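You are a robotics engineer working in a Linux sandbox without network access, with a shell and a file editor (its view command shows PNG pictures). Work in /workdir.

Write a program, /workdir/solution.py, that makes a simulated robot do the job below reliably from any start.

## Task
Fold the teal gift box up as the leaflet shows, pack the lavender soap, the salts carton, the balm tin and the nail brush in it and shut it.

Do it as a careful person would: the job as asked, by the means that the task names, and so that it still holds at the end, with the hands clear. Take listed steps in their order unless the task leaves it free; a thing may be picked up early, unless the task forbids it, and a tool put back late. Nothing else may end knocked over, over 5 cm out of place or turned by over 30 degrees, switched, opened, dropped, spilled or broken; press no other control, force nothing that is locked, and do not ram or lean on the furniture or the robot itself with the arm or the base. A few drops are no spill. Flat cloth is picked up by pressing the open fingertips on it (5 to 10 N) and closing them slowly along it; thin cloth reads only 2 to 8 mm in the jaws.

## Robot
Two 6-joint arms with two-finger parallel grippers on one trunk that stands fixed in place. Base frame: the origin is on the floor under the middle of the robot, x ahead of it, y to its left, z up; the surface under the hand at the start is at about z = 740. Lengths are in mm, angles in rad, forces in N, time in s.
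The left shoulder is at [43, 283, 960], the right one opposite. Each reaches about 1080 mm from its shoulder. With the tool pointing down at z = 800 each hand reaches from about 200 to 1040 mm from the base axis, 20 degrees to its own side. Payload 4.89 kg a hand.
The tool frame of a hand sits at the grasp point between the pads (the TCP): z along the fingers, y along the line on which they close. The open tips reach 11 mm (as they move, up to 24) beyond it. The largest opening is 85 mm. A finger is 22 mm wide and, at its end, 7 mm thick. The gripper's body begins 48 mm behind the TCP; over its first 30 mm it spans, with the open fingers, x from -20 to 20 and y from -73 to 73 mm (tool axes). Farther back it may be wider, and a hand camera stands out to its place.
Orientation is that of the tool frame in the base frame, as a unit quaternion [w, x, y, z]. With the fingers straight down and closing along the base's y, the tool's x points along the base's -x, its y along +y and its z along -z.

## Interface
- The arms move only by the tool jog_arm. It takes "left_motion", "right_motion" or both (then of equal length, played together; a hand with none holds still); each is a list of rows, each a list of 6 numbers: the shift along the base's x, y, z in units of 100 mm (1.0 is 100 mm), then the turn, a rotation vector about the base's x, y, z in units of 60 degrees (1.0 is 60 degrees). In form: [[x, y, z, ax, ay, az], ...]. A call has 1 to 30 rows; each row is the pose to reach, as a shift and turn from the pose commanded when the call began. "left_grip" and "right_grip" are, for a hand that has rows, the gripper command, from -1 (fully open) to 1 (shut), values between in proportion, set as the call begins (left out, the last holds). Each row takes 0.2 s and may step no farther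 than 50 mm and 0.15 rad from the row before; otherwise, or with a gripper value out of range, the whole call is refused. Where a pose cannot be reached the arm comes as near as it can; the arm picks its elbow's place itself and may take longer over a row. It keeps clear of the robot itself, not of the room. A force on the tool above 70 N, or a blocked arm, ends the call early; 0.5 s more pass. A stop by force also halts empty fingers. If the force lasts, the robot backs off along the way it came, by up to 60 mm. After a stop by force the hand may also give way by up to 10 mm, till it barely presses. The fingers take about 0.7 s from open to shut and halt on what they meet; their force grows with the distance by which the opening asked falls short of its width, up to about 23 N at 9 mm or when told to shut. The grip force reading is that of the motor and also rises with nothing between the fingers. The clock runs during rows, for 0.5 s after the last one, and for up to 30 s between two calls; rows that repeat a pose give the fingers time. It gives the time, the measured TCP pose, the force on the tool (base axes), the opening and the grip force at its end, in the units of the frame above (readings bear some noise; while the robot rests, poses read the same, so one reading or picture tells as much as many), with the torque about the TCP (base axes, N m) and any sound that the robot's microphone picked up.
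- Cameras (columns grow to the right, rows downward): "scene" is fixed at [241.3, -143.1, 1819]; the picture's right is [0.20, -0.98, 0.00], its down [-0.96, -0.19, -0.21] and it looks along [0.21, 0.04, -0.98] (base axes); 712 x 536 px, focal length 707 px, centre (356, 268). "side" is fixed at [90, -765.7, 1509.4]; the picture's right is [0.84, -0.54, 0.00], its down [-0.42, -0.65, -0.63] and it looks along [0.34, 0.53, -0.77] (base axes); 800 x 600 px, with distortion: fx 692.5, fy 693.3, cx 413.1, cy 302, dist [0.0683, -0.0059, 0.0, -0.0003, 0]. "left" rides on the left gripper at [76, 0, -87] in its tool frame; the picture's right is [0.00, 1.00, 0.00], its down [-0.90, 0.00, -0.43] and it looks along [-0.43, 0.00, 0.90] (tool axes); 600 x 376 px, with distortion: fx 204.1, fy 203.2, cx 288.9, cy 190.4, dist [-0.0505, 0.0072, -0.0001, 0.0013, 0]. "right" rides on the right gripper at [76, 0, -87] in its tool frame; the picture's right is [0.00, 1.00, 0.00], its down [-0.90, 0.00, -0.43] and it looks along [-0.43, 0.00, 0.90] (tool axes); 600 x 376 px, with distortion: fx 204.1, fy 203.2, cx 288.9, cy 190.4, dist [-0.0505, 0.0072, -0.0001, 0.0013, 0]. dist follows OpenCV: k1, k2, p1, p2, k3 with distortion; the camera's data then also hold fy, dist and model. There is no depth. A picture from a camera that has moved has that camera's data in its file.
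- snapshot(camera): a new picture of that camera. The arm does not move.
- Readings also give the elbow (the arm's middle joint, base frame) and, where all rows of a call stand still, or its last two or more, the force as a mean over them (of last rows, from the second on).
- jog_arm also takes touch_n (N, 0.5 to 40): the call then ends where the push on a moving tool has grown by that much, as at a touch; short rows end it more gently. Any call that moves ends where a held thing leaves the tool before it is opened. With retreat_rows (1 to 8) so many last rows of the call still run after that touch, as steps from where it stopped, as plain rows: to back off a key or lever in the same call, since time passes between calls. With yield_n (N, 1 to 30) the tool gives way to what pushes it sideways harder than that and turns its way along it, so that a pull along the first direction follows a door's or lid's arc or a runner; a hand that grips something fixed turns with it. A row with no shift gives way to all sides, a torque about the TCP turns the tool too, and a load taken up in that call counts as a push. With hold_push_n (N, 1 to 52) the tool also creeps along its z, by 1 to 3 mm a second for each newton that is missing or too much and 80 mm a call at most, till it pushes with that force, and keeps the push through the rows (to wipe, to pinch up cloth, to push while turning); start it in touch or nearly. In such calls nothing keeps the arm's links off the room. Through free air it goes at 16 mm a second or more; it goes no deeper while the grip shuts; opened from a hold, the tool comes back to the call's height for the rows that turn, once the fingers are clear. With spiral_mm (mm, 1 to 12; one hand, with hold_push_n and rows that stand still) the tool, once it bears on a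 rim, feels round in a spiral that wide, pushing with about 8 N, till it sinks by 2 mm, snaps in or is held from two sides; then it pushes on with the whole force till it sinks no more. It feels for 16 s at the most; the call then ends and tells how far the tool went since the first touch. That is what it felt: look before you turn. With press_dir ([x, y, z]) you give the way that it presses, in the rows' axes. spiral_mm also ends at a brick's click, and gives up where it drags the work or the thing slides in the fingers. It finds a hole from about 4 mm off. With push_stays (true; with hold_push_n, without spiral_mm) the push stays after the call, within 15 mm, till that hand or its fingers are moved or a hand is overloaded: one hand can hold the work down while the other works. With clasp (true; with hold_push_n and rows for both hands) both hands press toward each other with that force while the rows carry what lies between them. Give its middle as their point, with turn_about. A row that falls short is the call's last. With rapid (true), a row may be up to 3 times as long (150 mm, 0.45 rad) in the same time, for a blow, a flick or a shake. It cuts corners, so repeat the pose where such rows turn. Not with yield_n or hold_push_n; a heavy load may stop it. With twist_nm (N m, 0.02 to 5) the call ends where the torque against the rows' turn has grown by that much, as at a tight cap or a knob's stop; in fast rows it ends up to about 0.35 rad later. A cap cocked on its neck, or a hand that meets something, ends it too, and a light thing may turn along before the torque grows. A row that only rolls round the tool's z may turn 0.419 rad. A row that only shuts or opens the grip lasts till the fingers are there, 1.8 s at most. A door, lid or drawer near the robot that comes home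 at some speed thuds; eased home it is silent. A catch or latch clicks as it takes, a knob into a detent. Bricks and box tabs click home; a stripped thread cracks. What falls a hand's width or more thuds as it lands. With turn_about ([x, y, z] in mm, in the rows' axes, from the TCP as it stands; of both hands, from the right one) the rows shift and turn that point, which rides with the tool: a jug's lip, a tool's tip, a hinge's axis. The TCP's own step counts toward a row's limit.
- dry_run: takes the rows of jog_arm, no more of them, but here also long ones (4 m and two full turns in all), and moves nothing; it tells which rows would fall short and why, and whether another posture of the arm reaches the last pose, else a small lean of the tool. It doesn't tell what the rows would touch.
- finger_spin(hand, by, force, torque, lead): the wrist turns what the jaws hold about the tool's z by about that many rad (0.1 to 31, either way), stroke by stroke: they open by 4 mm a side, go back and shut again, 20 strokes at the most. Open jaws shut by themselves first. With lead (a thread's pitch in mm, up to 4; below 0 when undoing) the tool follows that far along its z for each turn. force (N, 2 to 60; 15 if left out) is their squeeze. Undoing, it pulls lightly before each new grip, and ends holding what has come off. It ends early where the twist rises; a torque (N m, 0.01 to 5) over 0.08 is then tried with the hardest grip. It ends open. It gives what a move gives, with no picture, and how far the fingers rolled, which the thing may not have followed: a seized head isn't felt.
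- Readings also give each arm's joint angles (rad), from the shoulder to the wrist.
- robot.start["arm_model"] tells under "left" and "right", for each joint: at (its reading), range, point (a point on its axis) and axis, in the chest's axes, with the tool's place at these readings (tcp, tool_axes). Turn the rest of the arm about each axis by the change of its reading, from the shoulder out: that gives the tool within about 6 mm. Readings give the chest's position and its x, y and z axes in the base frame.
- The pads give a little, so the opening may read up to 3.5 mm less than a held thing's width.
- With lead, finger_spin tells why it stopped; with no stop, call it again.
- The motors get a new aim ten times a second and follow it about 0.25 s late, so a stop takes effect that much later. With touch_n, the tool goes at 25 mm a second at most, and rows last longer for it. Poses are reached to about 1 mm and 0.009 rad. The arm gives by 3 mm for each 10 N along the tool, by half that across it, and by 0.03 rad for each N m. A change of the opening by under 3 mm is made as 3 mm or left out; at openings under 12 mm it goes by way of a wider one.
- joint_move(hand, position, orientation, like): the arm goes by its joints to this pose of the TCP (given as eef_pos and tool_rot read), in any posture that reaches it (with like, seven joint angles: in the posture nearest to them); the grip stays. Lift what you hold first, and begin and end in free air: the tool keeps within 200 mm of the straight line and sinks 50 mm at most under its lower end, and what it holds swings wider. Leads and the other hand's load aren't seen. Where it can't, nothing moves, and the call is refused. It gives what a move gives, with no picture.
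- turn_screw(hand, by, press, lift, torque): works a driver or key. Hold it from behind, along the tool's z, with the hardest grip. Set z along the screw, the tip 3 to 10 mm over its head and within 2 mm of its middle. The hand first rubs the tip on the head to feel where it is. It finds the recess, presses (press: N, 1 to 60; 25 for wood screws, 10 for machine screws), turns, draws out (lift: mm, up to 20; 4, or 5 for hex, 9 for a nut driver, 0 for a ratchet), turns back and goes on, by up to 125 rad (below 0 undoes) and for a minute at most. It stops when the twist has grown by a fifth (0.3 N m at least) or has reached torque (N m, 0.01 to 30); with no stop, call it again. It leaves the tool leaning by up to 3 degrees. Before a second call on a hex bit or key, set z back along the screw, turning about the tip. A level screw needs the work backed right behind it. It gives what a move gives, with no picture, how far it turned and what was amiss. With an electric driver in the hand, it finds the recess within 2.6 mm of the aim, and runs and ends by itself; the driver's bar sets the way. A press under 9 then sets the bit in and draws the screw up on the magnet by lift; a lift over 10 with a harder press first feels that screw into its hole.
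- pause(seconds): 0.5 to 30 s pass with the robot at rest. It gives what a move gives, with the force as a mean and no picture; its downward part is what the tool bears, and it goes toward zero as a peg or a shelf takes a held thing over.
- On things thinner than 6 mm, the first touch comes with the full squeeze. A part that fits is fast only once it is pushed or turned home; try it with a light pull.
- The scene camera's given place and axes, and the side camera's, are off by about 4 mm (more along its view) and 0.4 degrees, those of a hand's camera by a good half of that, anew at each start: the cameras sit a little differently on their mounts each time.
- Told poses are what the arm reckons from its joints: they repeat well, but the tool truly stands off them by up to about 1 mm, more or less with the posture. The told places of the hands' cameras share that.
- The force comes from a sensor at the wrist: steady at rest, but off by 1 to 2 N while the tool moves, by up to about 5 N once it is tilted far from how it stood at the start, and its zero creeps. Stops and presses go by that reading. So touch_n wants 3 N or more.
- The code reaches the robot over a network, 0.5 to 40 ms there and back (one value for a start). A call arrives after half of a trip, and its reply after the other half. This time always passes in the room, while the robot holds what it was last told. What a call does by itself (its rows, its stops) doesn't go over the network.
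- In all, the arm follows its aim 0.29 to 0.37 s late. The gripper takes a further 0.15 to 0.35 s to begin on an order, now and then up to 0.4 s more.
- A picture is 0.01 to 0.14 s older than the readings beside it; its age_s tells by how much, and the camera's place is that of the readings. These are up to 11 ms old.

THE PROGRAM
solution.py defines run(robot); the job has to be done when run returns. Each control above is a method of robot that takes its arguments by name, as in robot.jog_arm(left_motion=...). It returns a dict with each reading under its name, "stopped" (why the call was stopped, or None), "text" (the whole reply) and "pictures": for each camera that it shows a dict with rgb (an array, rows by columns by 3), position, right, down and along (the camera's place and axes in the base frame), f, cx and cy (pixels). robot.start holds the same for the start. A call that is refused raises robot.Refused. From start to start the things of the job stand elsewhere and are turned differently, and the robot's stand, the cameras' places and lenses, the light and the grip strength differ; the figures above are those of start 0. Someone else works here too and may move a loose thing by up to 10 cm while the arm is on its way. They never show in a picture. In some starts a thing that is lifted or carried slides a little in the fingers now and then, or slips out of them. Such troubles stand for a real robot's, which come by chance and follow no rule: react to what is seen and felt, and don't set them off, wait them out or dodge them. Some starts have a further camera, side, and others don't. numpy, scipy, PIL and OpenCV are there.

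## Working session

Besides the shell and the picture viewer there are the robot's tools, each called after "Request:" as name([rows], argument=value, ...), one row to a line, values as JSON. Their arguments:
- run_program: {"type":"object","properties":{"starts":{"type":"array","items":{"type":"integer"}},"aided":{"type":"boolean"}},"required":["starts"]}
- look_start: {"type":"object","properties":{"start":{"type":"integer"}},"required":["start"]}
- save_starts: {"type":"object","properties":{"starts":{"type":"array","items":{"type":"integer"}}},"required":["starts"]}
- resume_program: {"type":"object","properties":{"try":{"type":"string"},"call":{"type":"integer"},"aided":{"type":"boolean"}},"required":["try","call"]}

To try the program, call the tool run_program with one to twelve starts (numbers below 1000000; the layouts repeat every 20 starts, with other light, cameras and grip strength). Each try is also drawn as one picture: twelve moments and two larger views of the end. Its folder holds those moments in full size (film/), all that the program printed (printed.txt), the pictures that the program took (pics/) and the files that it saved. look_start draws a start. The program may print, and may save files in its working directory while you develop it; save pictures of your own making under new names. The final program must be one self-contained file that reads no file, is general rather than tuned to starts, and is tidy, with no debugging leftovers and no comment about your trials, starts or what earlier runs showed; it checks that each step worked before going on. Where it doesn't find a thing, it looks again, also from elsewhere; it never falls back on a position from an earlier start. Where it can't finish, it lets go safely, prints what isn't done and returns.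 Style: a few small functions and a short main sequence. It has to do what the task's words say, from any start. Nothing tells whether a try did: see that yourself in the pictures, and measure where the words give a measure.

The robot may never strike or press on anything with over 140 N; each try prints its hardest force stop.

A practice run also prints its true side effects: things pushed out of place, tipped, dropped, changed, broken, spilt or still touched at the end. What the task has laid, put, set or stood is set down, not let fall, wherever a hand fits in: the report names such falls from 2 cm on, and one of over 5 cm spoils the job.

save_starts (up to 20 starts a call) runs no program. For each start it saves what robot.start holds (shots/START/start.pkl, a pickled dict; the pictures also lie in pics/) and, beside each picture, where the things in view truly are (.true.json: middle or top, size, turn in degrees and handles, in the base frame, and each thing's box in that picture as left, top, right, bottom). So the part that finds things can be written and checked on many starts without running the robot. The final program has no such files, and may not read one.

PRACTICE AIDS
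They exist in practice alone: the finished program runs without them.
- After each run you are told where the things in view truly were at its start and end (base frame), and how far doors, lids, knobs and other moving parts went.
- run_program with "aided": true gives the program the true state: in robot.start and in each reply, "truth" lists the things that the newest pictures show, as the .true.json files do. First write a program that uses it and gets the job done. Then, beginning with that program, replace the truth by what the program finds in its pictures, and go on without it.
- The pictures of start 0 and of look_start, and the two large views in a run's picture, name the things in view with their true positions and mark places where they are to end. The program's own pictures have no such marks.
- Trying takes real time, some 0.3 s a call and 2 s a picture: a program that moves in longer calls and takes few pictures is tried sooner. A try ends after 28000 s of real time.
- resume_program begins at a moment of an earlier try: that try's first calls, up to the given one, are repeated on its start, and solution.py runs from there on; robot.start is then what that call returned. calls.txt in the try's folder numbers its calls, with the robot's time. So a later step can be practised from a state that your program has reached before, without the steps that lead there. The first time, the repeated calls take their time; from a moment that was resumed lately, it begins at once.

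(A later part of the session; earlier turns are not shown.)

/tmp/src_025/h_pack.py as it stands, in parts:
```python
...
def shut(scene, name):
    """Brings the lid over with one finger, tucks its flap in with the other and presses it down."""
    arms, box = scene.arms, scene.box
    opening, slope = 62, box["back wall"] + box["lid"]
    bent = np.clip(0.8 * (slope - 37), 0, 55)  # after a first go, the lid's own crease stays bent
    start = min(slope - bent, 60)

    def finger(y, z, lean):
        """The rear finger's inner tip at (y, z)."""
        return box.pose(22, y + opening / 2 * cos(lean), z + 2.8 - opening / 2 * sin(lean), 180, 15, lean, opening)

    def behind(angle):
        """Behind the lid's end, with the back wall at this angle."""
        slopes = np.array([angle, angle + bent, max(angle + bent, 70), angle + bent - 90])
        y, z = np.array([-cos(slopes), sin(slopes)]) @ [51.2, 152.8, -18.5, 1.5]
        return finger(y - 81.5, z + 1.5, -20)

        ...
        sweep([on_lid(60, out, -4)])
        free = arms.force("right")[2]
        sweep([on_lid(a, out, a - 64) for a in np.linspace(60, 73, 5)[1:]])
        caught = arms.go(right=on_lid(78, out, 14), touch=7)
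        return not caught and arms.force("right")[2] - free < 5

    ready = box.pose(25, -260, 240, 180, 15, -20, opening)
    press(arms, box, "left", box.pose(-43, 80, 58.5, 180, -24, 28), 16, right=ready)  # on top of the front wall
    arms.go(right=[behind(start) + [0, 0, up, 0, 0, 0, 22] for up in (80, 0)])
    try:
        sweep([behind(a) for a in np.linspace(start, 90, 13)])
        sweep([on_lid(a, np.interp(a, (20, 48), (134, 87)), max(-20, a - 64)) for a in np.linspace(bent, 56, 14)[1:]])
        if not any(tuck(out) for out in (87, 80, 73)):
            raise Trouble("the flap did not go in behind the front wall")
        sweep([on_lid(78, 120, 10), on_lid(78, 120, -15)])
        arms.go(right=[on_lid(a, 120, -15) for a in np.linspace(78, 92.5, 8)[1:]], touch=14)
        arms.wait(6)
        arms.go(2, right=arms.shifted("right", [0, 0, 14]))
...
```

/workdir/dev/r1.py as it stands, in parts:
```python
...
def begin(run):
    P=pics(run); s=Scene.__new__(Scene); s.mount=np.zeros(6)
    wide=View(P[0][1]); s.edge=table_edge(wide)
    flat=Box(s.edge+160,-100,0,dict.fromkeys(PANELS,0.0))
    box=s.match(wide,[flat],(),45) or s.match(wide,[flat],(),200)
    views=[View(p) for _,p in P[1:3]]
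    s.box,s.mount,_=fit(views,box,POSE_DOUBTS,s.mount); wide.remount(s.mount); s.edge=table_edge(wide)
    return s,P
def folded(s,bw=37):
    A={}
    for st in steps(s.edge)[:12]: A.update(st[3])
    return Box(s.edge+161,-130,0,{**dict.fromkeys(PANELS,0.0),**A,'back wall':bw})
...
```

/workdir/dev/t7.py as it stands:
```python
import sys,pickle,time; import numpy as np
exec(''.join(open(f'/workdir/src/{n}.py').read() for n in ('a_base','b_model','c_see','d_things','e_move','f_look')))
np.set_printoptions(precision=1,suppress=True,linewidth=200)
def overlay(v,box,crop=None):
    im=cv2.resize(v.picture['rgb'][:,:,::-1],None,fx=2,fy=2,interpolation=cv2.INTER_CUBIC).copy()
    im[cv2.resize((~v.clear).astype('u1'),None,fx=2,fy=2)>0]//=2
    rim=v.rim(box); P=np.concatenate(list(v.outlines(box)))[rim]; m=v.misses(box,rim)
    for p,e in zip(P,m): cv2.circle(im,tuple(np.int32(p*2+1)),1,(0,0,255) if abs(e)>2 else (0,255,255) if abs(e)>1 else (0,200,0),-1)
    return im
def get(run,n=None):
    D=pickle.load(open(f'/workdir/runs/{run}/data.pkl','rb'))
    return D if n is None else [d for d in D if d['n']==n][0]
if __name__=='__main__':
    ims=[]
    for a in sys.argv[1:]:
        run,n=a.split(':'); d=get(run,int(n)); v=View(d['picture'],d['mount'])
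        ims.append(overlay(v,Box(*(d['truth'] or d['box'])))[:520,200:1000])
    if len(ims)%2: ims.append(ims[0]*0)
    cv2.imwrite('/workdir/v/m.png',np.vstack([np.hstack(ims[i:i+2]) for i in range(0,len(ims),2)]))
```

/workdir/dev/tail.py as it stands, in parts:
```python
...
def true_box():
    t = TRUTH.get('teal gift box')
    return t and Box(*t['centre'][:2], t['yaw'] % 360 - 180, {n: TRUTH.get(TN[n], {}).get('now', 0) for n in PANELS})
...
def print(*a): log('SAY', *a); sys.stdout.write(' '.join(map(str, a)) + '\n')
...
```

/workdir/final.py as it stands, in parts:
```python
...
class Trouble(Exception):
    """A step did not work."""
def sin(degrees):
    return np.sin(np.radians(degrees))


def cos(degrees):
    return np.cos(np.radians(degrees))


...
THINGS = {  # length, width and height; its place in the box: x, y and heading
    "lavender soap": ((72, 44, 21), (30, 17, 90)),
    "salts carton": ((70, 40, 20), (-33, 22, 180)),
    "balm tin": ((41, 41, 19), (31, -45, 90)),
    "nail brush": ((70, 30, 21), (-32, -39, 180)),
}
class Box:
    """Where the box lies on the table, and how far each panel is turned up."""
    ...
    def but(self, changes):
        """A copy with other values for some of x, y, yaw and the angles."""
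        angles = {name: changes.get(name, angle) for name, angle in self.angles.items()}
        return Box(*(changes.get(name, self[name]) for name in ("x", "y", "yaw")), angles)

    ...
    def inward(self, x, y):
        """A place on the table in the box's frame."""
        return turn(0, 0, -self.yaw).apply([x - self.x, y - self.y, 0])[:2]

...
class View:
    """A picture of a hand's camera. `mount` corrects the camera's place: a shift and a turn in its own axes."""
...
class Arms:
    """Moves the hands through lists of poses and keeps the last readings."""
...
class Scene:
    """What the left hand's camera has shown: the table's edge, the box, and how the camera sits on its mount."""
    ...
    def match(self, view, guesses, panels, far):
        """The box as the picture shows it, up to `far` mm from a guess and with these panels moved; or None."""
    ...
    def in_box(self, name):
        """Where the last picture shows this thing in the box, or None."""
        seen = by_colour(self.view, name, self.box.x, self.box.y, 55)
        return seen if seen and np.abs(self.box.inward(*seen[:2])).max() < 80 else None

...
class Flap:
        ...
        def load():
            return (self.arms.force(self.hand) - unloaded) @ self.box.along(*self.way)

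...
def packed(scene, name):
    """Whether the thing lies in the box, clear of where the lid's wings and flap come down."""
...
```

```bash
cd /workdir && cat src/g_fold.py; cat dev/tail.py; cat dev/r2.py; cat build.sh; cat last.sh
```

```text
# ---------------------------------------------------------------- folding

def press(arms, box, hand, pose, newtons, towards=(0, 0), **other):
    """Sets a fingertip on the card at this pose and presses. The other hand goes to its given pose on the way."""
    def at(up):
        return pose + [0, 0, up, 0, 0, 0, 0]

    arms.go(**{hand: at(75)}, **other)
    arms.go(**{hand: at(5)})
    wanted = arms.force(hand) + box.along(-towards[0], -towards[1], newtons)
    arms.go(3.5, **{hand: at(-newtons / 3)})
    for _ in range(3):
        missing = wanted - arms.force(hand)
        if np.abs(missing).max() < max(2.5, newtons / 10):
            return
        arms.go(**{hand: arms.shifted(hand, -np.clip(missing, -15, 15) / [2.8, 2.8, 3.2])})
    if missing[2] > newtons / 2:
        raise Trouble("the finger found nothing to press on")


def hold(arms, box, hand, x, y, newtons, towards=(0, 0), lean_x=0, **other):
    """Holds the flat card down at (x, y), leaning away from the other hand."""
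    side, lean_y = (90, 20) if hand == "left" else (270, -20)
    press(arms, box, hand, box.pose(x, y, 6.5, side, lean_x, lean_y), newtons, towards, **other)


def slide(scene, x, y):
    """Slides the open box under a fingertip of each hand until it lies square at (x, y)."""
    arms = scene.arms

    def tips(boxes, z):
        left = 20 if scene.box["front wall"] > 2 else 150
        return {"left": [box.pose(0, left, z, 150, 0, 8) for box in boxes],
                "right": [box.pose(20, -230, z + 1.5, 240, 10, 0) for box in boxes]}

    for _ in range(4):
        box = scene.box
        if abs(box.x - x) < 8 and abs(box.y - y) < 12 and abs(box.yaw) < 5:
            return
        way = [Box(*place, box.angles) for place in np.linspace((box.x, box.y, box.yaw), (x, y, 0), 7)]
        arms.go(**tips([box], 80))
        arms.go(**tips([box], 13))
        arms.go(5, **tips([box], -1))
        arms.go(12, **tips(way[1:], -1))
        scene.look({"x": x, "y": y, "yaw": 0})
    raise Trouble("the box did not slide into place")


class Flap:
    """The paths of a fingertip round a panel that is to be turned up from the table."""

    def __init__(self, arms, box, name, hand, place, length, side, lean=(0, 0)):
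        self.arms, self.box, self.hand = arms, box, hand
        self.place, self.way = np.array(place), np.array(PANELS[name][2])
        self.length, self.side, self.lean = length, side, np.array(lean)
        self.half = 11  # half the fingertip's thickness along the panel

    def at(self, out, z, lean=0, opening=0):
        """The fingertip's inner face `out` from the crease."""
        place = self.place + self.way * (out + self.half + opening / 2)
        return self.box.pose(*place, z, self.side, *(self.lean * lean), opening)

    def edge(self, angle, inset, below, lean=0, opening=0):
        """The fingertip at the free edge of the panel at this angle."""
        radius = self.length - inset
        return self.at(radius * cos(angle) + 1.5 * sin(angle), radius * sin(angle) - below, lean, opening)

    def face(self, angle):
        """The fingertip on the outer face of the panel at this angle."""
        radius = self.length - 11
        return self.at(radius * cos(angle) + 1.5 * sin(angle), 3.5 + radius * sin(angle) - 1.5 * cos(angle), 1)

    def go(self, poses, step=40):
        self.arms.go(step, **{self.hand: poses})

    def prise(self, newtons, angle, below, bend=0):
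        """Pushes on the free edge and lifts it by friction, then lets it drop. Tells whether it came along."""
        def load():
            return (self.arms.force(self.hand) - unloaded) @ self.box.along(*self.way)

        self.go(self.at(self.length + 7, 8))
        unloaded, inset = self.arms.force(self.hand), newtons / 2.4 if below > 0 else 2
        self.go([self.at(self.length + 7, -below), self.edge(0, inset, below)], 5)
        for _ in range(4):
            missing = newtons - load()
            if abs(missing) < 1.8:
                break
            inset = min(inset + missing / 2.5, 22)
            self.go([self.edge(0, inset, below)] * 2, 5)
        angles = np.linspace(0, angle, int(angle * self.length / 160))[1:]
        way = [self.edge(a, inset + bend * a / angle, max(below - 0.5, 0)) for a in angles]
        self.go(way + way[-1:] * 3)
        came = load() > 1.2
        self.go([self.edge(angle * share, -8, 0) for share in (1, 0.7, 0.4)], 15)
        return came


# The hand, its place on the crease, the panel's length, the camera's side and the lean; how far to bend the panel;
# the holding finger's x, y and lean. The lid's flap is left a little short of upright: that locks the shut lid.
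FLAPS = {
    "far side": (("left", (81.5, 28), 51.1, 180, (0, 18)), 165, (0, -15, 0)),
    "near side": (("left", (-81.5, 28), 51.1, 0, (0, 18)), 165, (0, -15, 0)),
    "near wing": (("left", (-77, -195), 42.5, 0, (0, 18)), 165, (35, -240, 8)),
    "lid flap": (("right", (10, -285.5), 42.5, 270, (5, -15)), 147, (0, -190, 0)),
    "far wing": (("right", (77, -225), 42.5, 180, (0, -18)), 165, (0, -165, 0)),
}


def other(hand):
    return HANDS[1 - HANDS.index(hand)]


def fold_flap(scene, name):
    """Prises a panel off the table and bends it so far over that it springs back to upright."""
    arms, box = scene.arms, scene.box
    spec, bend, (x, y, lean_x) = FLAPS[name]
    flap = Flap(arms, box, name, *spec)
    hold(arms, box, other(flap.hand), x, y, 46, 9 * flap.way, lean_x, **{flap.hand: flap.at(flap.length + 7, 80, 0.5)})
    flap.go(flap.at(flap.length + 7, 80))
    for newtons in (18, 18, 21, 15):
        if flap.prise(newtons, 33, 3):
            break
    flap.go(flap.at(flap.length + 6, 1.5), 15)
    flap.go([flap.edge(a, 4, 8) for a in (14, 20, 26, 32, 39, 46)]
            + [flap.edge(a, 3, 9, (a - 46) / 34) for a in (56, 68, 80)], 10)
    flap.go([flap.face(a) for a in np.linspace(90, bend, 8)], 10)
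    arms.wait(5)
    flap.go([flap.face(a) for a in np.linspace(bend, 90, 5)] + [flap.at(25, z, 1) for z in (flap.length - 9, 80)], 20)


EARS = {  # the hand that turns it; the holding finger's x, y and lean
    "far back ear": ("right", (-30, 60, 0)),
    "far front ear": ("left", (0, -160, 0)),
    "near front ear": ("left", (45, -215, 10)),
    "near back ear": ("left", (45, -215, 10)),
}


def fold_ear(scene, name):
    """Pinches an ear and turns it in about its upright crease."""
    arms, box = scene.arms, scene.box
    hand, (x, y, lean_x) = EARS[name]
    sx, sy = 1 if "far" in name else -1, 1 if "front" in name else -1

    def at(angle, z=36, opening=0):
        place = sx * (81.5 - 40 * sin(angle)), sy * (78.3 + 40 * cos(angle))
        return box.pose(*place, z, 180 - sx * sy * (90 - angle), 0, 0, opening)

    start, opening = (-10, 60) if box[name] < 20 else (50, 84)
    hold(arms, box, other(hand), x, y, 24, lean_x=lean_x, **{hand: at(start, 80, opening)})
    arms.go(15, **{hand: at(start, 36, opening)})
    arms.go(**{hand: [at(start + 10)] * 6})
    arms.check_grip(hand, 1.5, 10)
    arms.go(**{hand: [at(a) for a in np.linspace(start + 10, 154, 22)[1:]]})
    arms.check_grip(hand, 1.5, 7)
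    arms.wait(5)
    arms.go(**{hand: [at(a) for a in np.linspace(154, 90, 10)[1:]]})
    arms.go(**{hand: [at(90, 36, 26)] * 4 + [at(90, 80, 26)]})


def lift_front(scene, name):
    """Lifts the front wall in two goes: the first curls its edge off the table, the second gets under that."""
    arms, box = scene.arms, scene.box
    flap = Flap(arms, box, name, "left", (0, 81.5), 107.5, 90)
    hold(arms, box, "right", 0, -38, 32, (0, 3), left=flap.at(80, 80))
    flap.go([flap.at(80, 12), flap.at(120, 12)], 15)  # nudges aside whatever lies close to the edge
    flap.prise(12, 30, 3, 3.5)
    flap.prise(10, 60, -1, 1.5)


def lock_front(scene, name):
    """Stands the front wall up, wraps the inner wall over the ears and presses its tabs home."""
    arms, box = scene.arms, scene.box
    flap = Flap(arms, box, "front wall", "left", (0, 81.5), 107.5, 180)
    flap.half = 7

    def astride(y, z, opening):
        return box.pose(0, y, z, 180, 0, 0, opening)

    hold(arms, box, "right", 0, -38, 28, (0, 3), left=flap.at(122, 100, opening=56))
    flap.go(flap.at(115, 26, opening=56), 20)
    if box["front wall"] < 45:
        flap.go([flap.edge(a, 3, 13, opening=56) for a in (24, 29, 35, 42, 50, 58, 66, 74, 82, 90)], 10)
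    else:
        flap.go([flap.at(out, z, opening=56) for out, z in ((50, 26), (3, 40), (3, 91))], 10)
    flap.go([flap.at(1.5 * cos(a) - 44 * sin(a), 52.8 + 44 * cos(a) + 1.5 * sin(a), opening=56)
             for a in range(10, 91, 10)], 6)
    for a, r in ((0, 38), (20, 40), (40, 42), (57, 44)):
        flap.go(astride(102.9 - r * cos(a) - 1.5 * sin(a), 52.8 - r * sin(a) + 1.5 * cos(a), 56), 6)
    flap.go([astride(78.2, 12, 42)] * 4, 4)
    for outward in (0, 2, 4, 4):
        flap.go([astride(78.2 + outward, 10.5, 0)] * 6, 4)
        if arms.width("left") < 12.5:
            break
        flap.go([astride(78.2, 10, 36)] * 4, 4)
    arms.check_grip("left", 7.5, 12.5)
    arms.wait(4)
    flap.go([astride(78.2, 12, 24)] * 4 + [astride(78.2, 75, 24)])
    flap.go([astride(77, 75, 0)] * 4 + [astride(77, 60, 0)])
    for z in (51, 47, 44):
        flap.go(astride(77, z, 0), 2)
        if arms.clicks >= 2:
            break
    flap.go(astride(77, 90, 0))
    if not arms.clicks:
        raise Trouble("its tabs did not click home")


def raise_back(scene, name):
    """Takes the lid by its far wing and stands the back wall up. It springs half way back."""
    arms, box = scene.arms, scene.box

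    def at(angle, opening=0, up=20):
        y, z = -81.5 - 140 * cos(angle) + up * sin(angle), 1.5 + 140 * sin(angle) + up * cos(angle)
        return box.pose(75, y, z, 90, -5, angle - 48, opening)

    start = box[name]
    hold(arms, box, "left", -35, 25, 25, lean_x=-8, right=box.pose(75, -260, 110 + 2 * start, 180, 0, -30))
    arms.go(right=[at(start, 50, 70), at(start, 50)])
    arms.go(right=[at(start)] * 6)
    arms.check_grip("right", 1.5, 8)
    arms.go(right=[at(a) for a in np.linspace(start, 90, 24)[1:]])
    arms.wait(5)
    arms.go(right=[at(a) for a in np.linspace(90, 60, 8)[1:]])
    arms.go(right=[at(60, 20)] * 5 + [at(60, 20, 65)])
    arms.go(right=arms.raised("right", 240))


# ================= DEBUG TAIL (not part of the final program) =================
import sys, time, pickle
np.set_printoptions(precision=1, suppress=True, linewidth=200)
LOG = open('log.txt', 'a')
def log(*a):
    LOG.write(' '.join(map(str, a)) + '\n'); LOG.flush()
TRUTH = {}; FRESH = []; SHOWN = {}; DATA = []; G = {}
TN = {n: 'teal gift box ' + n.replace('far ', 'left ').replace('near ', 'right ').replace(' wing', ' lid wing') for n in PANELS}
SH = {n: {'back wall': 'bw', 'front wall': 'fw', 'wall top': 'top', 'inner wall': 'iw', 'lid': 'lid', 'lid flap': 'flap', 'far wing': 'Fwg', 'near wing': 'Nwg'}.get(n) or n[0].upper() + ''.join(w[0] for w in n.split()[1:]) for n in PANELS}
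class Spy:
    def __init__(s, robot):
        s._r = robot; s.start = robot.start; s.n = 0; s.Refused = robot.Refused; s.note(robot.start)
    def note(s, rep):
        for t in rep.get('truth') or []: TRUTH[t['name']] = t
        FRESH[:] = [t['name'] for t in rep.get('truth') or []]
        ex = [l[:130] for l in rep.get('text', '').split('\n') if l and not l.startswith(('left_', 'right_', 'left joints', 'right joints', 'chest', 'clock', 'stops so', 'taken'))]
        if ex and s.n: log('   !#%d' % s.n, ex)
        return rep
    def __getattr__(s, name):
        def call(**kw):
            s.n += 1
            return s.note(getattr(s._r, name)(**kw))
        return call
def true_box():
    t = TRUTH.get('teal gift box')
    return t and Box(*t['centre'][:2], t['yaw'] % 360 - 180, {n: TRUTH.get(TN[n], {}).get('now', 0) for n in PANELS})
_go = Arms.go
def go(self, step=40, touch=None, jolts=3, **paths):
    try: return _go(self, step, touch, jolts, **paths)
    finally:
        f = sys._getframe(1)
        while f.f_code.co_name in ('go', 'sweep'): f = f.f_back
        box = getattr(G.get('scene'), 'box', None)
        if box and f.f_code.co_name not in ('snap', 'over'):
            o = f"  [{f.f_code.co_name}:{f.f_lineno}] #{self.robot.n}"
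            for h in HANDS:
                if h in paths or self.height(h) < 62:
                    r = Rotation.from_quat(np.roll(self.reading[h + '_tool_rot'], -1)); p = self.reading[h + '_eef_pos'] + r.apply([0, 0, reach(self.width(h))])
                    F = turn(0, 0, -box.yaw).apply(self.force(h)).round() + 0
                    o += f" {h[0]}:" + ("%.0f,%.0f,%.0f " % (*box.inward(*p[:2]) + .01, p[2] - TABLE) if h in paths else '') + "F%.0f,%.0f,%.0f" % tuple(F)
                    if self.width(h) > .5 and h in paths: o += f" w{self.width(h):.0f}"
            t = true_box()
            if t and 'MOCK' not in globals():
                d = box.inward(t.x, t.y); a = t.yaw - box.yaw
                if np.abs(d).max() > 2 or abs(a) > 1.2: o += f" box({d[0]:.0f},{d[1]:.0f},{a:.0f})"
                for n in PANELS:
                    if TN[n] in FRESH and abs(t[n] - SHOWN.get(n, 0)) >= 1.5: o += f" {SH[n]}={t[n]:.0f}"; SHOWN[n] = t[n]
            log(o)
Arms.go = go
_init, _match, _snap, _find, _inbox, _fit, _do = Scene.__init__, Scene.match, Scene.snap, Scene.find, Scene.in_box, fit, do
def init(self, arms):
    G['scene'] = self; _init(self, arms); t = true_box()
    log('EDGE', round(self.edge), 'mount', self.mount, 'box', np.array([self.box.x, self.box.y, self.box.yaw]), t and np.array([t.x, t.y, t.yaw]))
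def fit(*a):
    r = _fit(*a); G['share'] = r[2]; return r
def match(self, view, guesses, panels, far):
    b = _match(self, view, guesses, panels, far); t = true_box(); box = guesses[0]
    DATA.append(dict(kind='match', n=self.arms.robot.n, picture=view.picture, mount=self.mount, box=(box.x, box.y, box.yaw, box.angles), panels=panels, truth=t and (t.x, t.y, t.yaw, t.angles), things={n: TRUTH.get(n) for n in THINGS}))
    o = f"LOOK #{self.arms.robot.n} t={self.arms.reading['clock']} share {G['share']:.2f} far {far}"
    if b:
        o += " at %.0f,%.0f,%.0f" % (b.x - self.edge, b.y, b.yaw)
        if t: o += " err %.1f,%.1f,%.1f" % (b.x - t.x, b.y - t.y, b.yaw - t.yaw)
        for n in PANELS:
            if n in panels or t and TN[n] in FRESH and abs(b[n] - t[n]) > 6: o += f" {SH[n]}={b[n]:.0f}" + (f"/{t[n]:.0f}" + '?' * (TN[n] not in FRESH) if t else '')
    log(o); return b
def seen(kind, f):
    def wrapped(self, name, *a):
        r = f(self, name, *a); t = TRUTH.get(name)
        log(kind, name, r and np.array([*self.box.inward(*r[:2]), r[2] % 180]), 'err', r and t and np.array([r[0] - t['centre'][0], r[1] - t['centre'][1], (r[2] - t['yaw'] + 90) % 180 - 90]), t and ('true', self.box.inward(*t['centre'][:2]), t['centre'][2] - TABLE, t['tilt']))
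        return r
    return wrapped
def do(scene, action, name, *a):
    log('STEP', name, f"#{scene.arms.robot.n}"); _do(scene, action, name, *a)
def print(*a): log('SAY', *a); sys.stdout.write(' '.join(map(str, a)) + '\n')
Scene.__init__, Scene.match, Scene.find, Scene.in_box = init, match, seen('FIND', _find), seen('INBOX', _inbox)
if 'MOCK' in globals(): exec(open('/workdir/dev/mocktail.py').read())
_run = run
def run(robot):
    try: _run(Spy(robot))
    finally: pickle.dump(DATA, open('data.pkl', 'wb'))
"""Replays the chain of looks of a clean run without retries: python3 dev/r2.py 025_start101"""
exec(open('/workdir/dev/r1.py').read().split("if __name__")[0])
def chain(run,quiet=False):
    s,P=begin(run); P=P[3:]; out={}
    def over(box,side=180):
        while abs(P[0][1]['position'][2]-1076)>8: P.pop(0)
        s.n,p=P.pop(0); return View(p,s.mount)
    s.over=over
    for action,name,place,angles in steps(s.edge):
        if action is shut: return s,P
        while place and not (abs(s.box.x-place[0])<8 and abs(s.box.y-place[1])<12 and abs(s.box.yaw)<5): s.look({'x':place[0],'y':place[1],'yaw':0})
        s.look(angles); b=s.box
        if not quiet: print(s.n,name,np.array([b.x,b.y,b.yaw]),{k:round(float(b[k]),1) for k in angles},worked(s,action,name,angles),flush=True)
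if __name__=='__main__':
    s,P=chain(sys.argv[1]); b=s.box
    print('STATE =',repr((float(s.edge),[float(x) for x in s.mount],(float(b.x),float(b.y),float(b.yaw),{k:float(v) for k,v in b.angles.items()}))))
    for i in range(3):
        s.look({"back wall": 90, "lid": 90}); b=s.box; print(s.n,np.array([b.x,b.y,b.yaw,b['back wall'],b['lid']]))
#!/bin/bash
# ./build.sh [final]
cd /workdir
cat src/[a-i]_*.py > final.py
if [ "$1" = final ]; then cp final.py solution.py; else cat final.py dev/tail.py $1 > solution.py; fi
#!/bin/bash
# ./last.sh [pattern] [startfilter]
n=$(ls runs | tail -1 | cut -d_ -f1)
for d in runs/${n}_start${2:-*}; do echo "== $d"; cat $(find $d -name log.txt) | sed 's/ t=[0-9.]*//; s/  */ /g; s/\[ /[/g; s/\. / /g; s/\.\]/]/g' | grep -E "${1:-.}"; done; date
```

```bash
cd /workdir && cat dev/t11.py; cat dev/x3.py; ls runs | cut -d_ -f1 | uniq -c; for n in 022 023 024; do for d in runs/${n}_start*; do f=$(find $d -name log.txt); [ -n "$f" ] && grep -E "^LOOK.* bw=" $f | head -1 | grep -oE "err [^ ]+|bw=[^ ]+|Fwg=[^ ]+" | tr '\n' ' '; done; echo; done
```

```text
exec(open('/workdir/dev/t7.py').read().split('if __name__')[0])
import glob,json,collections
def job(r):
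    D=get(r.split('/')[-1]); m=D[-1]['mount']; out=[]; cnt=collections.Counter(); worst=collections.defaultdict(float)
    pos={n:{tuple(d['things'][n]['centre'][:2])+(d['things'][n]['yaw'],) for d in D if d['things'][n]} for n in THINGS}
    for f in sorted(glob.glob(r+'/pics/*_left.json'))[1:]:
        p={k:(np.array(v) if isinstance(v,list) else v) for k,v in json.load(open(f)).items()}
        p['rgb']=cv2.imread(f[:-4]+'png')[...,::-1]; v=View(p,m)
        c=v.eye+v.axes[2]*(v.eye[2]-750)/-v.axes[2][2]*0.5
        for n in list(THINGS)[:3]:
            s=by_colour(v,n,c[0],c[1],150)
            vis=[q for q in pos[n] if max(abs(q[0]-c[0]),abs(q[1]-c[1]))<150]
            if s:
                q=min(pos[n],key=lambda q:np.hypot(q[0]-s[0],q[1]-s[1])); e=np.hypot(q[0]-s[0],q[1]-s[1]); a=0 if 'tin' in n else abs((q[2]-s[2]+90)%180-90)
                cnt[n[-4:]]+=1; worst[n[-4:]]=round(max(worst[n[-4:]],e),1)
                if e>5 or a>5: out.append(f'{f[-13:]} {n} e{e:.0f} a{a:.0f}')
    return r[-7:],dict(cnt),{k:float(v) for k,v in worst.items()},out
from multiprocessing import Pool
for x in Pool(2).imap(job,sorted(glob.glob('/workdir/runs/%s_*'%sys.argv[1]))): print(*x)

# experiment: a forced failure of the first shut, or the tin stood on its rim
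_go2, _run2, _ftg = Arms.go, run, find_to_grip
def go(self, step=40, touch=None, jolts=3, **paths):
    if G['mode'] == 1 and touch == 7 and not G.get('forced'):
        G['forced'] = 1; raise Trouble('forced')
    return _go2(self, step, touch, jolts, **paths)
Arms.go = go
def find_to_grip(scene, name):
    r = _ftg(scene, name)
    if G['mode'] == 2 and name == 'balm tin' and not G.get('forced'):
        G['forced'] = 1; x, y, _ = r; a = scene.arms; b = scene.box
        def at(z, o, side=180): return [x, y, TABLE + z, side, *slant(x, y, side), o]
        a.go(left=[at(110, 61), at(45, 61)], step=25); a.go(left=at(7, 61), touch=6); a.go(left=[at(7, 35)] * 6)
        a.go(25, left=[at(50, 35), b.pose(0, 215, 50, 90, 0, 0, 35), b.pose(0, 215, 9, 90, 0, 0, 35)])
        a.go(left=[b.pose(0, 215, 9, 90, 0, 0, 55)] * 5 + [b.pose(0, 215, 50, 90, 0, 0, 55), b.pose(0, 215, 50, 90, 0, 38, 55)])
        a.go(10, left=[b.pose(0, 213, 9, 90, 0, 38, 55)]); a.go(left=[b.pose(0, 213, 9, 90, 0, 38, 35)] * 6)
        a.go(15, left=[b.pose(0, 213, 50, 90, 0, 38, 35), b.pose(0, 213, 50, 90, 0, -10, 35), b.pose(0, 213, 50, 90, 0, -42, 35)])
        a.go(left=b.pose(0, 213, 17, 90, 0, -42, 35), touch=4)
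        a.go(left=[a.shifted('left', [0, 0, 0], 22)] * 6 + [a.shifted('left', [0, -30, 40], 22), a.shifted('left', [0, -30, 100], 22)])
        raise Trouble('forced')
    return r
def run(robot):
    G['mode'] = int(robot.start['left_eef_pos'][0] * 10) % 3; log('MODE', G['mode'])
    if 'MOCK' in globals(): G['mode'] = 2
    _run2(robot)
    if 'MOCK' in globals(): return
    sp = Spy(robot); o = 'WATCH'
    for dt in (0.5, 30):
        sp.pause(seconds=dt); sp.snapshot(camera='left'); t = true_box()
        o += " | " + ' '.join(f"{SH[n]}={t[n]:.1f}" for n in ('back wall', 'lid', 'lid flap') if TN[n] in FRESH)
    log(o)
      1 002
      1 003
      3 004
      1 005
      1 006
      1 007
      2 008
      2 009
      1 010
      3 011
      4 012
      4 013
      4 014
      4 015
      8 016
      4 017
      8 018
     10 019
      7 020
     10 021
     12 022
     12 023
     10 024
     12 025
err -0.7,0.7,0.1 bw=37/37 err -0.5,1.1,0.4 bw=37/38 err -1.1,-0.5,0.3 bw=37/36 err -0.8,-1.7,-0.0 bw=37/37 err 0.7,-0.4,-0.5 bw=34/34 err -0.2,1.2,-0.0 bw=38/38 err 0.2,0.8,0.1 bw=38/37 err -0.7,0.2,-0.0 bw=37/37 err 0.2,0.4,-0.1 bw=37/37 err -1.7,-2.5,-0.4 bw=35/36 err 0.1,1.4,0.1 bw=37/37 err -0.3,1.7,-0.2 bw=37/37 
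err -1.8,1.0,0.3 bw=37/37 err -0.7,-1.5,0.2 bw=37/37 err -1.2,-0.3,-0.1 bw=36/36 err 0.9,-1.0,-0.3 bw=35/35 err -0.2,0.8,-0.4 bw=38/38 err -1.3,-0.8,0.6 bw=36/36 err -0.5,1.1,0.3 bw=38/38 err 0.2,0.7,-0.3 bw=37/37 err -0.8,-1.4,-0.0 bw=37/36 err -0.2,1.4,0.5 bw=37/37 err 0.1,1.4,0.1 bw=38/38 err 0.5,-0.5,-0.1 bw=36/37 
err -1.3,0.7,0.6 bw=38/38 err -1.1,1.1,-0.2 bw=37/36 err -1.0,2.4,0.4 bw=38/38 err -1.5,0.0,-0.2 bw=37/37 err -0.5,0.3,0.3 bw=38/38 err -0.9,0.1,0.2 bw=37/37 err -0.0,1.5,0.3 bw=38/37 err -0.1,-0.9,0.3 bw=37/36 err -0.9,1.5,-0.0 bw=38/38 err -0.3,-3.0,-0.4 bw=36/36 
```

```bash
cd /workdir && cat > /tmp/bw.py <<'E'
import pickle,glob,sys
for r in sorted(glob.glob('/workdir/runs/02[34]_*')):
    f=glob.glob(r+'/**/data.pkl',recursive=True)
    if not f: continue
    D=pickle.load(open(f[0],'rb'))
    i=[k for k,d in enumerate(D) if d['panels']==['back wall']][0]
    j=[k for k,d in enumerate(D) if d['panels']==['back wall','lid']][0]
    print(r[-11:],'est',round(D[j-1]['box'][3]['back wall'],1),round(D[j-1]['box'][3]['lid'],1),'wing',round(D[j-1]['box'][3]['far wing']),round(D[j-1]['box'][3]['near wing']),'flap',round(D[j-1]['box'][3]['lid flap']),'true',[(d['truth'][3]['back wall'],d['truth'][3]['lid']) for d in (D[i],D[j-1])],[D[j-1]['truth'][3][k] for k in ('far wing','near wing','lid flap')])
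E
python3 /tmp/bw.py; ./last.sh 2>/dev/null | head -3; grep -n "STEP lid " -A22 $(find runs/024_start* -name log.txt | head -1) | cut -c1-170
```

```text
023_start10 est 37.1 0.0 wing 93 95 flap 77 true [(36.8, -0.3), (36.8, -0.3)] [93.5, 92.7, 78.8]
023_start13 est 37.2 0.0 wing 94 96 flap 78 true [(36.6, -0.3), (36.6, -0.4)] [92.3, 93.6, 79.1]
023_start14 est 36.0 0.0 wing 95 94 flap 78 true [(36.1, -0.4), (36.1, -0.4)] [93.5, 92.7, 78.9]
023_start16 est 34.7 0.0 wing 94 95 flap 77 true [(34.8, -0.5), (34.7, -0.5)] [92.2, 92.0, 77.8]
/023_start3 est 38.5 0.0 wing 95 95 flap 81 true [(38.3, -0.3), (38.3, -0.3)] [94.2, 91.8, 81.5]
/023_start5 est 36.3 0.0 wing 98 97 flap 76 true [(35.8, -0.4), (35.8, -0.4)] [93.3, 93.5, 79.0]
== runs/025_start100
== runs/025_start101
== runs/025_start102
166:STEP lid flap #201
167-  [slide:557] #202 l:-0,20,80 F-1,-1,0 r:20,-230,81 F0,0,0
168-  [slide:558] #203 l:0,20,13 F-1,-1,0 r:21,-230,14 F0,-1,0
169-  [slide:559] #204 l:-0,20,3 F-2,0,12 r:20,-230,3 F-1,-1,8
170-  [slide:560] #205 l:-41,-26,3 F2,5,13 r:-19,-276,3 F2,3,8 box(-31,-42,-1)
171-LOOK #208 t=467.9 share 0.95 far 45 at 170,-130,-1 err -0.8,-1.0,0.3
172-  [slide:557] #209 l:-0,20,79 F-1,-1,0 r:20,-230,81 F0,0,0
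173-  [slide:558] #210 l:-0,20,12 F-1,-1,1 r:20,-230,14 F0,0,0
174-  [slide:559] #211 l:-0,20,3 F-2,1,13 r:20,-230,3 F-1,-1,9
175-  [slide:560] #212 l:-7,16,3 F3,2,12 r:16,-234,3 F3,2,8 box(-4,-3,-0)
176-LOOK #215 t=480.9 share 0.97 far 45 at 164,-134,-1 err -0.5,-0.8,0.4
177-  [press:524] #216 l:-0,-190,81 F0,-1,1 r:10,-346,80 F0,0,0
178-  [press:525] #217 l:-1,-189,11 F0,-1,1
179-  [press:527] #218 l:0,-190,6 F-6,6,31
180-  [press:532] #219 l:0,-190,6 F-3,10,41
181-  [press:532] #220 l:0,-190,6 F-1,9,44
182-  [fold_flap:633] #221 l:F-1,9,44 r:10,-346,80 F0,0,0
183-  [prise:597] #222 l:F-2,9,45 r:10,-346,8 F0,0,0
184-   !#223 ['stopped in row 4 (right hand): the force on the tool passed its limit at 70 N (the readings are from after the stop); the commande']
185-  [prise:599] #224 l:0,-190,6 F-2,10,47 r:F0,0,0
186-  [prise:599] #225 l:F-2,11,48 r:10,-339,-0 F-1,-25,5
187-  [prise:599] #225 l:F-2,11,48 r:10,-339,-0 F-1,-25,5
188-  [prise:605] #226 l:F-2,10,47 r:10,-339,-1 F0,-16,5
--
303:STEP lid #365
304-  [press:524] #366 l:-43,81,134 F-1,-1,3 r:25,-260,240 F0,0,0 w62
305-  [press:525] #367 l:-43,80,63 F-1,-1,3
306-  [press:527] #368 l:-43,80,58 F-2,0,15
307-  [press:532] #369 l:-43,80,58 F-2,1,18
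308-  [shut:855] #370 l:F-3,1,18 r:22,-207,122 F0,0,0 w84
309-  [shut:857] #371 l:F-2,0,18 r:22,-52,200 F0,0,0 w62 box(2,-1,-1) lid=6
310-  [shut:858] #372 l:F-2,0,17 r:22,21,110 F0,2,2 w62 box(2,-2,0) lid=55 flap=110
311-  [tuck:848] #373 l:F-2,0,17 r:22,24,104 F0,0,2 w62 box(2,-2,0) lid=59
312-  [tuck:850] #374 l:F-2,0,17 r:22,32,78 F0,0,2 w62 box(2,-2,0) lid=72
313-  [tuck:851] #375 l:F-2,0,17 r:22,34,68 F0,0,2 w62 box(2,-2,0) lid=78
314-  [shut:861] #376 l:F-2,1,17 r:22,65,90 F0,1,1 w62 box(2,-2,0) flap=97
315-  [shut:862] #377 l:F-2,0,17 r:22,69,60 F0,1,3 w62 box(2,-2,0) lid=92 flap=88
316-  [shut:864] #379 l:F-2,0,18 r:21,69,73 F1,0,0 w62 box(2,-2,0)
317-  [shut:866] #380 l:F-2,1,18 r:21,69,265 F0,1,-1 w62 box(2,-2,0)
318-LOOK #383 t=844.6 share 0.99 far 45 at 163,-133,-1 err -1.4,-0.7,-0.2 bw=88/88 lid=89/92 flap=78/88
319-SAY The box is folded, packed and shut.
320-WATCH | bw=87.5 lid=91.9 flap=87.7 | bw=87.5 lid=91.9 flap=87.7Traceback (most recent call last):
  File "/tmp/bw.py", line 7, in <module>
    j=[k for k,d in enumerate(D) if d['panels']==['back wall','lid']][0]
      ~~~~~~~~~~~~~~~~~~~~~~~~~~~~~~~~~~~~~~~~~~~~~~~~~~~~~~~~~~~~~~~^^^
IndexError: list index out of range
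```

```bash
cd /workdir && cat dev/t7.py | head -30; cat dev/r1.py
```

```text
import sys,pickle,time; import numpy as np
exec(''.join(open(f'/workdir/src/{n}.py').read() for n in ('a_base','b_model','c_see','d_things','e_move','f_look')))
np.set_printoptions(precision=1,suppress=True,linewidth=200)
def overlay(v,box,crop=None):
    im=cv2.resize(v.picture['rgb'][:,:,::-1],None,fx=2,fy=2,interpolation=cv2.INTER_CUBIC).copy()
    im[cv2.resize((~v.clear).astype('u1'),None,fx=2,fy=2)>0]//=2
    rim=v.rim(box); P=np.concatenate(list(v.outlines(box)))[rim]; m=v.misses(box,rim)
    for p,e in zip(P,m): cv2.circle(im,tuple(np.int32(p*2+1)),1,(0,0,255) if abs(e)>2 else (0,255,255) if abs(e)>1 else (0,200,0),-1)
    return im
def get(run,n=None):
    D=pickle.load(open(f'/workdir/runs/{run}/data.pkl','rb'))
    return D if n is None else [d for d in D if d['n']==n][0]
if __name__=='__main__':
    ims=[]
    for a in sys.argv[1:]:
        run,n=a.split(':'); d=get(run,int(n)); v=View(d['picture'],d['mount'])
        ims.append(overlay(v,Box(*(d['truth'] or d['box'])))[:520,200:1000])
    if len(ims)%2: ims.append(ims[0]*0)
    cv2.imwrite('/workdir/v/m.png',np.vstack([np.hstack(ims[i:i+2]) for i in range(0,len(ims),2)]))
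"""Replays the looks of a clean run from its saved pictures: python3 dev/r1.py 025_start101"""
import sys,glob,os; sys.path.insert(0,'/workdir/dev')
exec(''.join(open(f).read() for f in sorted(glob.glob('/workdir/src/[a-i]_*.py'))))
from geo import loadpic
np.set_printoptions(precision=1,suppress=True,linewidth=200)
def pics(run): return [(os.path.basename(f)[:3],loadpic(f)) for f in sorted(glob.glob(f'/workdir/runs/{run}/pics/*_left.png'))[1:]]
def begin(run):
    P=pics(run); s=Scene.__new__(Scene); s.mount=np.zeros(6)
    wide=View(P[0][1]); s.edge=table_edge(wide)
    flat=Box(s.edge+160,-100,0,dict.fromkeys(PANELS,0.0))
    box=s.match(wide,[flat],(),45) or s.match(wide,[flat],(),200)
    views=[View(p) for _,p in P[1:3]]
    s.box,s.mount,_=fit(views,box,POSE_DOUBTS,s.mount); wide.remount(s.mount); s.edge=table_edge(wide)
    return s,P
def folded(s,bw=37):
    A={}
    for st in steps(s.edge)[:12]: A.update(st[3])
    return Box(s.edge+161,-130,0,{**dict.fromkeys(PANELS,0.0),**A,'back wall':bw})
def overlay(v,box):
    im=cv2.resize(v.picture['rgb'][:,:,::-1],None,fx=2,fy=2,interpolation=cv2.INTER_CUBIC).copy()
    rim=v.rim(box); P=np.concatenate(list(v.outlines(box)))[rim]; m=v.misses(box,rim)
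    for p,e in zip(P,m): cv2.circle(im,tuple(np.int32(p*2+1)),2,(0,0,255) if abs(e)>2 else (0,255,255) if abs(e)>1 else (0,200,0),-1)
    return im
if __name__=='__main__':
    s,P=begin(sys.argv[1]); print('edge',s.edge,'mount',s.mount)
    for n,p in P:
        if int(n)<int(sys.argv[2]) or abs(p['position'][2]-1076)>8: continue
        v=View(p,s.mount); g=folded(s)
        a=s.match(v,[g],[],45); b=s.match(v,[g],['back wall'],45); c=s.match(v,[g],['back wall','lid'],45)
        print(n,*[x and np.array([x.x,x.y,x.yaw,x['back wall'],x['lid']]) for x in (a,b,c)])
```

```bash
cd /workdir && cat > dev/t12.py <<'E'
"""in_box against the truth on all looks during packing: python3 dev/t12.py 02[234]"""
exec(''.join(open(f).read() for f in sorted(__import__('glob').glob('/workdir/src/[a-i]_*.py'))))
import glob,pickle,sys
def job(r):
    try: D=pickle.load(open(r+'/data.pkl','rb'))
    except Exception: return r[-11:],'nodata'
    I=[k for k,d in enumerate(D) if d['panels']==['back wall']]
    if not I: return r[-11:],'-'
    out=[]; n=0
    for d in D[I[0]:]:
        if 'lid' in d['panels']: break
        s=Scene.__new__(Scene); s.view=View(d['picture'],d['mount']); s.box=Box(*d['truth'])
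        for name in THINGS:
            t=d['things'][name]; true=bool(t) and np.abs(s.box.inward(*t['centre'][:2])).max()<80
            seen=s.in_box(name); n+=1
            if bool(seen)!=true or seen and np.hypot(seen[0]-t['centre'][0],seen[1]-t['centre'][1])>5 or true and not packed(s,name):
                out.append((d['n'],name,true,seen and np.round(s.box.inward(*seen[:2])).tolist(),t and np.round(s.box.inward(*t['centre'][:2])).tolist()))
    return r[-11:],n,out
from multiprocessing import Pool
for x in Pool(2).imap(job,sorted(glob.glob('/workdir/runs/%s_*'%sys.argv[1]))): print(*x,flush=True)
E
export OMP_NUM_THREADS=1; time python3 dev/t12.py '02[1234]'
```

```text
021_start12 20 []
/021_start3 20 []
021_start40 20 []
021_start41 20 []
021_start42 20 []
021_start47 32 []
021_start49 20 []
021_start55 20 []
021_start57 20 []
/021_start8 24 []
022_start10 20 []
022_start11 20 []
022_start13 36 []
022_start14 20 []
022_start16 24 []
022_start18 20 []
022_start19 24 []
/022_start4 20 []
022_start49 20 []
/022_start5 24 []
022_start55 20 []
/022_start6 24 []
023_start10 20 []
023_start13 20 []
023_start14 28 []
023_start16 20 []
/023_start3 20 []
/023_start5 20 []
023_start55 36 []
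/023_start6 24 []
023_start61 20 []
023_start62 20 []
023_start67 20 []
023_start69 32 []
/024_start1 28 []
024_start10 20 []
024_start12 28 []
024_start14 28 []
/024_start2 20 []
/024_start4 24 []
024_start55 20 []
024_start61 20 []
/024_start7 28 []
/024_start9 20 []
real	0m16.186s
user	0m26.663s
sys	0m3.678s
```

```bash
cd /workdir && cat > dev/r3.py <<'E'
"""in_box on the looks during packing of a clean run: python3 dev/r3.py 025"""
exec(open('/workdir/dev/r1.py').read().split("if __name__")[0])
def job(r):
    run=os.path.basename(r); s,P=begin(run); out=[]
    P=[(n,p) for n,p in P if abs(p['position'][2]-1076)<8]
    for n,p in P[-16:]:
        v=View(p,s.mount); b=s.match(v,[folded(s)],['back wall'],45)
        if not b or not 28<b['back wall']<46: continue
        s.view,s.box=v,b
        out.append(f"{n}:{b['back wall']:.0f}:"+''.join((k[0].upper() if packed(s,k) else k[0]) if s.in_box(k) else '.' for k in THINGS))
    return run[-3:],' '.join(out)
from multiprocessing import Pool
for x in Pool(2).imap(job,sorted(glob.glob('/workdir/runs/%s_*'%sys.argv[1]))): print(*x,flush=True)
E
export OMP_NUM_THREADS=1; time python3 dev/r3.py 025
```

```text
100 291:34:.... 306:34:L... 320:33:LS.. 335:33:LSB. 350:34:LSBN
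101 307:35:.... 322:35:L... 343:35:LS.. 358:35:LSB. 377:35:LSBN 391:34:LSBN 409:37:LSBN 427:36:LSBN
102 293:33:.... 310:33:L... 325:33:LS.. 340:33:LSB. 359:33:LSBN
103 292:36:.... 306:35:.... 321:35:L... 338:35:LS.. 357:35:LSB. 372:36:LSBN
104 298:35:.... 313:35:L... 328:35:LS.. 343:36:LSB. 358:36:LSBN
105 277:35:.... 292:34:L... 307:35:LS.. 322:35:LSB. 335:35:LSB. 350:35:LSBN
106 293:36:.... 309:36:L... 328:36:LS.. 343:36:LSB. 364:36:LSBN
107 290:36:.... 307:36:L... 322:36:LS.. 337:36:LSB. 356:35:LSBN
108 295:35:.... 311:35:L... 325:35:LS.. 340:35:LSB. 359:35:LSBN 373:32:LSBN
109 298:35:.... 320:35:.... 341:35:.... 363:35:.... 385:35:.... 407:35:.... 428:35:.... 450:35:.... 474:35:....
110 297:37:.... 312:37:L... 326:37:LS.. 341:37:LSB. 354:37:LSB. 369:37:LSBN
111 283:35:.... 298:35:L... 312:35:LS.. 327:35:LSB. 342:35:LSBN
real	1m51.913s
user	3m30.175s
sys	0m1.547s
```

```bash
cd /workdir && python3 - <<'E'
p='src/h_pack.py'; s=open(p).read()
s=s.replace("""    start = min(slope - bent, 60)
""","""    start = min(slope - bent, 60) - 4  # well behind the lid: a picture from above tells its slope only roughly
""")
s=s.replace("""    arms.go(right=[behind(start) + [0, 0, up, 0, 0, 0, 22] for up in (80, 0)])
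""","""    arms.go(right=[behind(start) + [0, -up * sin(20), up * cos(20), 0, 0, 0, 22] for up in (85, 0)])
""")
open(p,'w').write(s)
E
cat > dev/x4.py <<'E'

# experiment: a wrong slope of the lid at the first shut, or a forced failure of it
_go2, _run2, _shut = Arms.go, run, shut
def go(self, step=40, touch=None, jolts=3, **paths):
    if G['mode'] == 'fail' and touch == 7 and not G.get('forced'):
        G['forced'] = 1; raise Trouble('forced')
    return _go2(self, step, touch, jolts, **paths)
Arms.go = go
def shut(scene, name):
    t = true_box()
    if G['mode'] not in ('fail', None) and not G.get('forced') and t:
        G['forced'] = 1; scene.box = scene.box.but({'back wall': t['back wall'] + G['mode']})
    log('SHUT', scene.box['back wall'], scene.box['lid'], t and (t['back wall'], t['lid']))
    _shut(scene, name)
def run(robot):
    G['mode'] = MODES.get(round(robot.start['left_eef_pos'][0], 1)); log('MODE', G['mode'], robot.start['left_eef_pos'])
    _run2(robot)
E
grep -h "left_eef_pos" -r runs/025_start10[189] --include=*.txt | head; ls runs/025_start101; head -5 runs/025_start101/calls.txt; python3 - <<'E'
import pickle,glob
for s in range(200,260):
    d=pickle.load(open(f'/workdir/shots/{s}/start.pkl','rb')); print(s,d['left_eef_pos'],end='; ')
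    if s%4==3: print()
E
```

```text
calls.txt
film
film.png
pics
printed.txt
solution.py
1 1.3 s jog_arm
2 5.1 s jog_arm
3 6.5 s jog_arm
4 6.5 s snapshot
5 9.0 s jog_arm
200 [618.8, 242.8, 1071.4]; 201 [413.4, 449.5, 980.0]; 202 [577.0, 524.1, 1000.6]; 203 [460.9, 412.1, 1025.2]; 
204 [512.3, 333.1, 1002.2]; 205 [529.8, 183.1, 1072.4]; 206 [525.4, 421.7, 1041.4]; 207 [500.3, 333.1, 1000.2]; 
208 [612.3, 337.8, 1012.2]; 209 [458.3, 560.6, 1046.3]; 210 [646.9, 317.6, 1071.7]; 211 [615.9, 300.9, 1012.4]; 
212 [574.2, 284.1, 1072.6]; 213 [451.2, 510.0, 1044.7]; 214 [653.5, 444.8, 1040.0]; 215 [579.0, 540.1, 1074.9]; 
216 [492.9, 436.6, 1064.2]; 217 [586.2, 382.4, 993.1]; 218 [590.2, 226.9, 1064.2]; 219 [573.3, 460.6, 1076.5]; 
220 [523.2, 200.8, 1007.7]; 221 [499.1, 486.1, 1028.5]; 222 [638.2, 483.3, 1010.6]; 223 [516.7, 420.6, 1072.9]; 
224 [674.8, 437.7, 1024.4]; 225 [629.4, 261.7, 1013.5]; 226 [504.4, 384.3, 1000.1]; 227 [598.4, 533.6, 1065.4]; 
228 [698.7, 372.5, 984.9]; 229 [526.9, 492.7, 1058.5]; 230 [529.8, 183.9, 1021.8]; 231 [690.0, 336.9, 1034.6]; 
232 [690.4, 306.6, 1001.9]; 233 [431.2, 481.9, 1035.6]; 234 [533.9, 338.3, 974.1]; 235 [607.1, 468.8, 1047.9]; 
236 [513.2, 385.5, 1072.0]; 237 [549.6, 429.5, 1024.4]; 238 [543.5, 261.5, 981.9]; 239 [594.2, 506.3, 1050.1]; 
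240 [540.6, 261.9, 1030.2]; 241 [462.6, 477.1, 1006.1]; 242 [631.2, 437.1, 1033.8]; 243 [582.5, 385.9, 1077.3]; 
244 [649.6, 351.8, 973.6]; 245 [519.1, 211.4, 1014.7]; 246 [590.3, 443.4, 1032.7]; 247 [506.1, 361.1, 1015.9]; 
248 [515.1, 400.9, 1061.5]; 249 [412.4, 502.8, 1019.7]; 250 [577.0, 248.5, 1047.8]; 251 [636.0, 271.3, 1039.3]; 
252 [663.4, 306.0, 1056.6]; 253 [502.6, 584.3, 985.9]; 254 [620.7, 366.0, 1052.5]; 255 [468.0, 395.1, 1079.6]; 
256 [563.0, 505.4, 1031.9]; 257 [569.2, 380.3, 983.5]; 258 [606.3, 359.5, 1010.1]; 259 [551.3, 381.2, 1065.1]; 
```

```bash
cd /workdir && python3 - <<'E'
import pickle
modes={200:4,203:6,205:8,212:-2,213:-4,215:'fail',216:'fail',217:-6,219:5}
M={round(pickle.load(open(f'/workdir/shots/{s}/start.pkl','rb'))['left_eef_pos'][0],1):m for s,m in modes.items()}
s=open('dev/x4.py').read()
s=s.replace("_go2, _run2","MODES = %r\n_go2, _run2"%M,1)
open('dev/x4.py','w').write(s); print(M)
E
./build.sh dev/x4.py; export OMP_NUM_THREADS=1; (WARN=22 python3 dev/mock.py 0,10 > /tmp/m1.txt 2>&1 &  WARN=22 python3 dev/mock.py 7,2 > /tmp/m2.txt 2>&1; wait); tail -15 /tmp/m1.txt | cut -c1-200; tail -15 /tmp/m2.txt | cut -c1-200
```

```text
{618.8: 4, 460.9: 6, 529.8: 8, 574.2: -2, 451.2: -4, 579.0: 'fail', 492.9: 'fail', 586.2: -6, 573.3: 5}
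The box is folded, packed and shut.
--- start 0 edge 305 calls 269 time 560.0
  far side prise:616 #23 l-boat 13 w3
  far side prise:616 #23 l-gift 11 finger
The box is folded, packed and shut.
--- start 10 edge 205 calls 276 time 567.6
  far side prise:616 #23 l-boat 13 w3
  far side prise:616 #23 l-gift 11 finger
  near front ear press:544 #79 r-boat 21 body
  near back ear press:544 #90 r-boat 21 body
The box is folded, packed and shut.
--- start 7 edge 255 calls 284 time 580.6
  far side prise:616 #23 l-boat 13 w3
  far side prise:616 #23 l-gift 11 finger
  lavender soap pack:825 #210 l-boat 8 body
  lavender soap pack:825 #210 l-gift 15 finger
The box is folded, packed and shut.
--- start 2 edge 355 calls 273 time 568.0
  far side prise:616 #23 l-boat 13 w3
  far side prise:616 #23 l-gift 11 finger
  lavender soap pack:825 #203 l-boat 16 body
```

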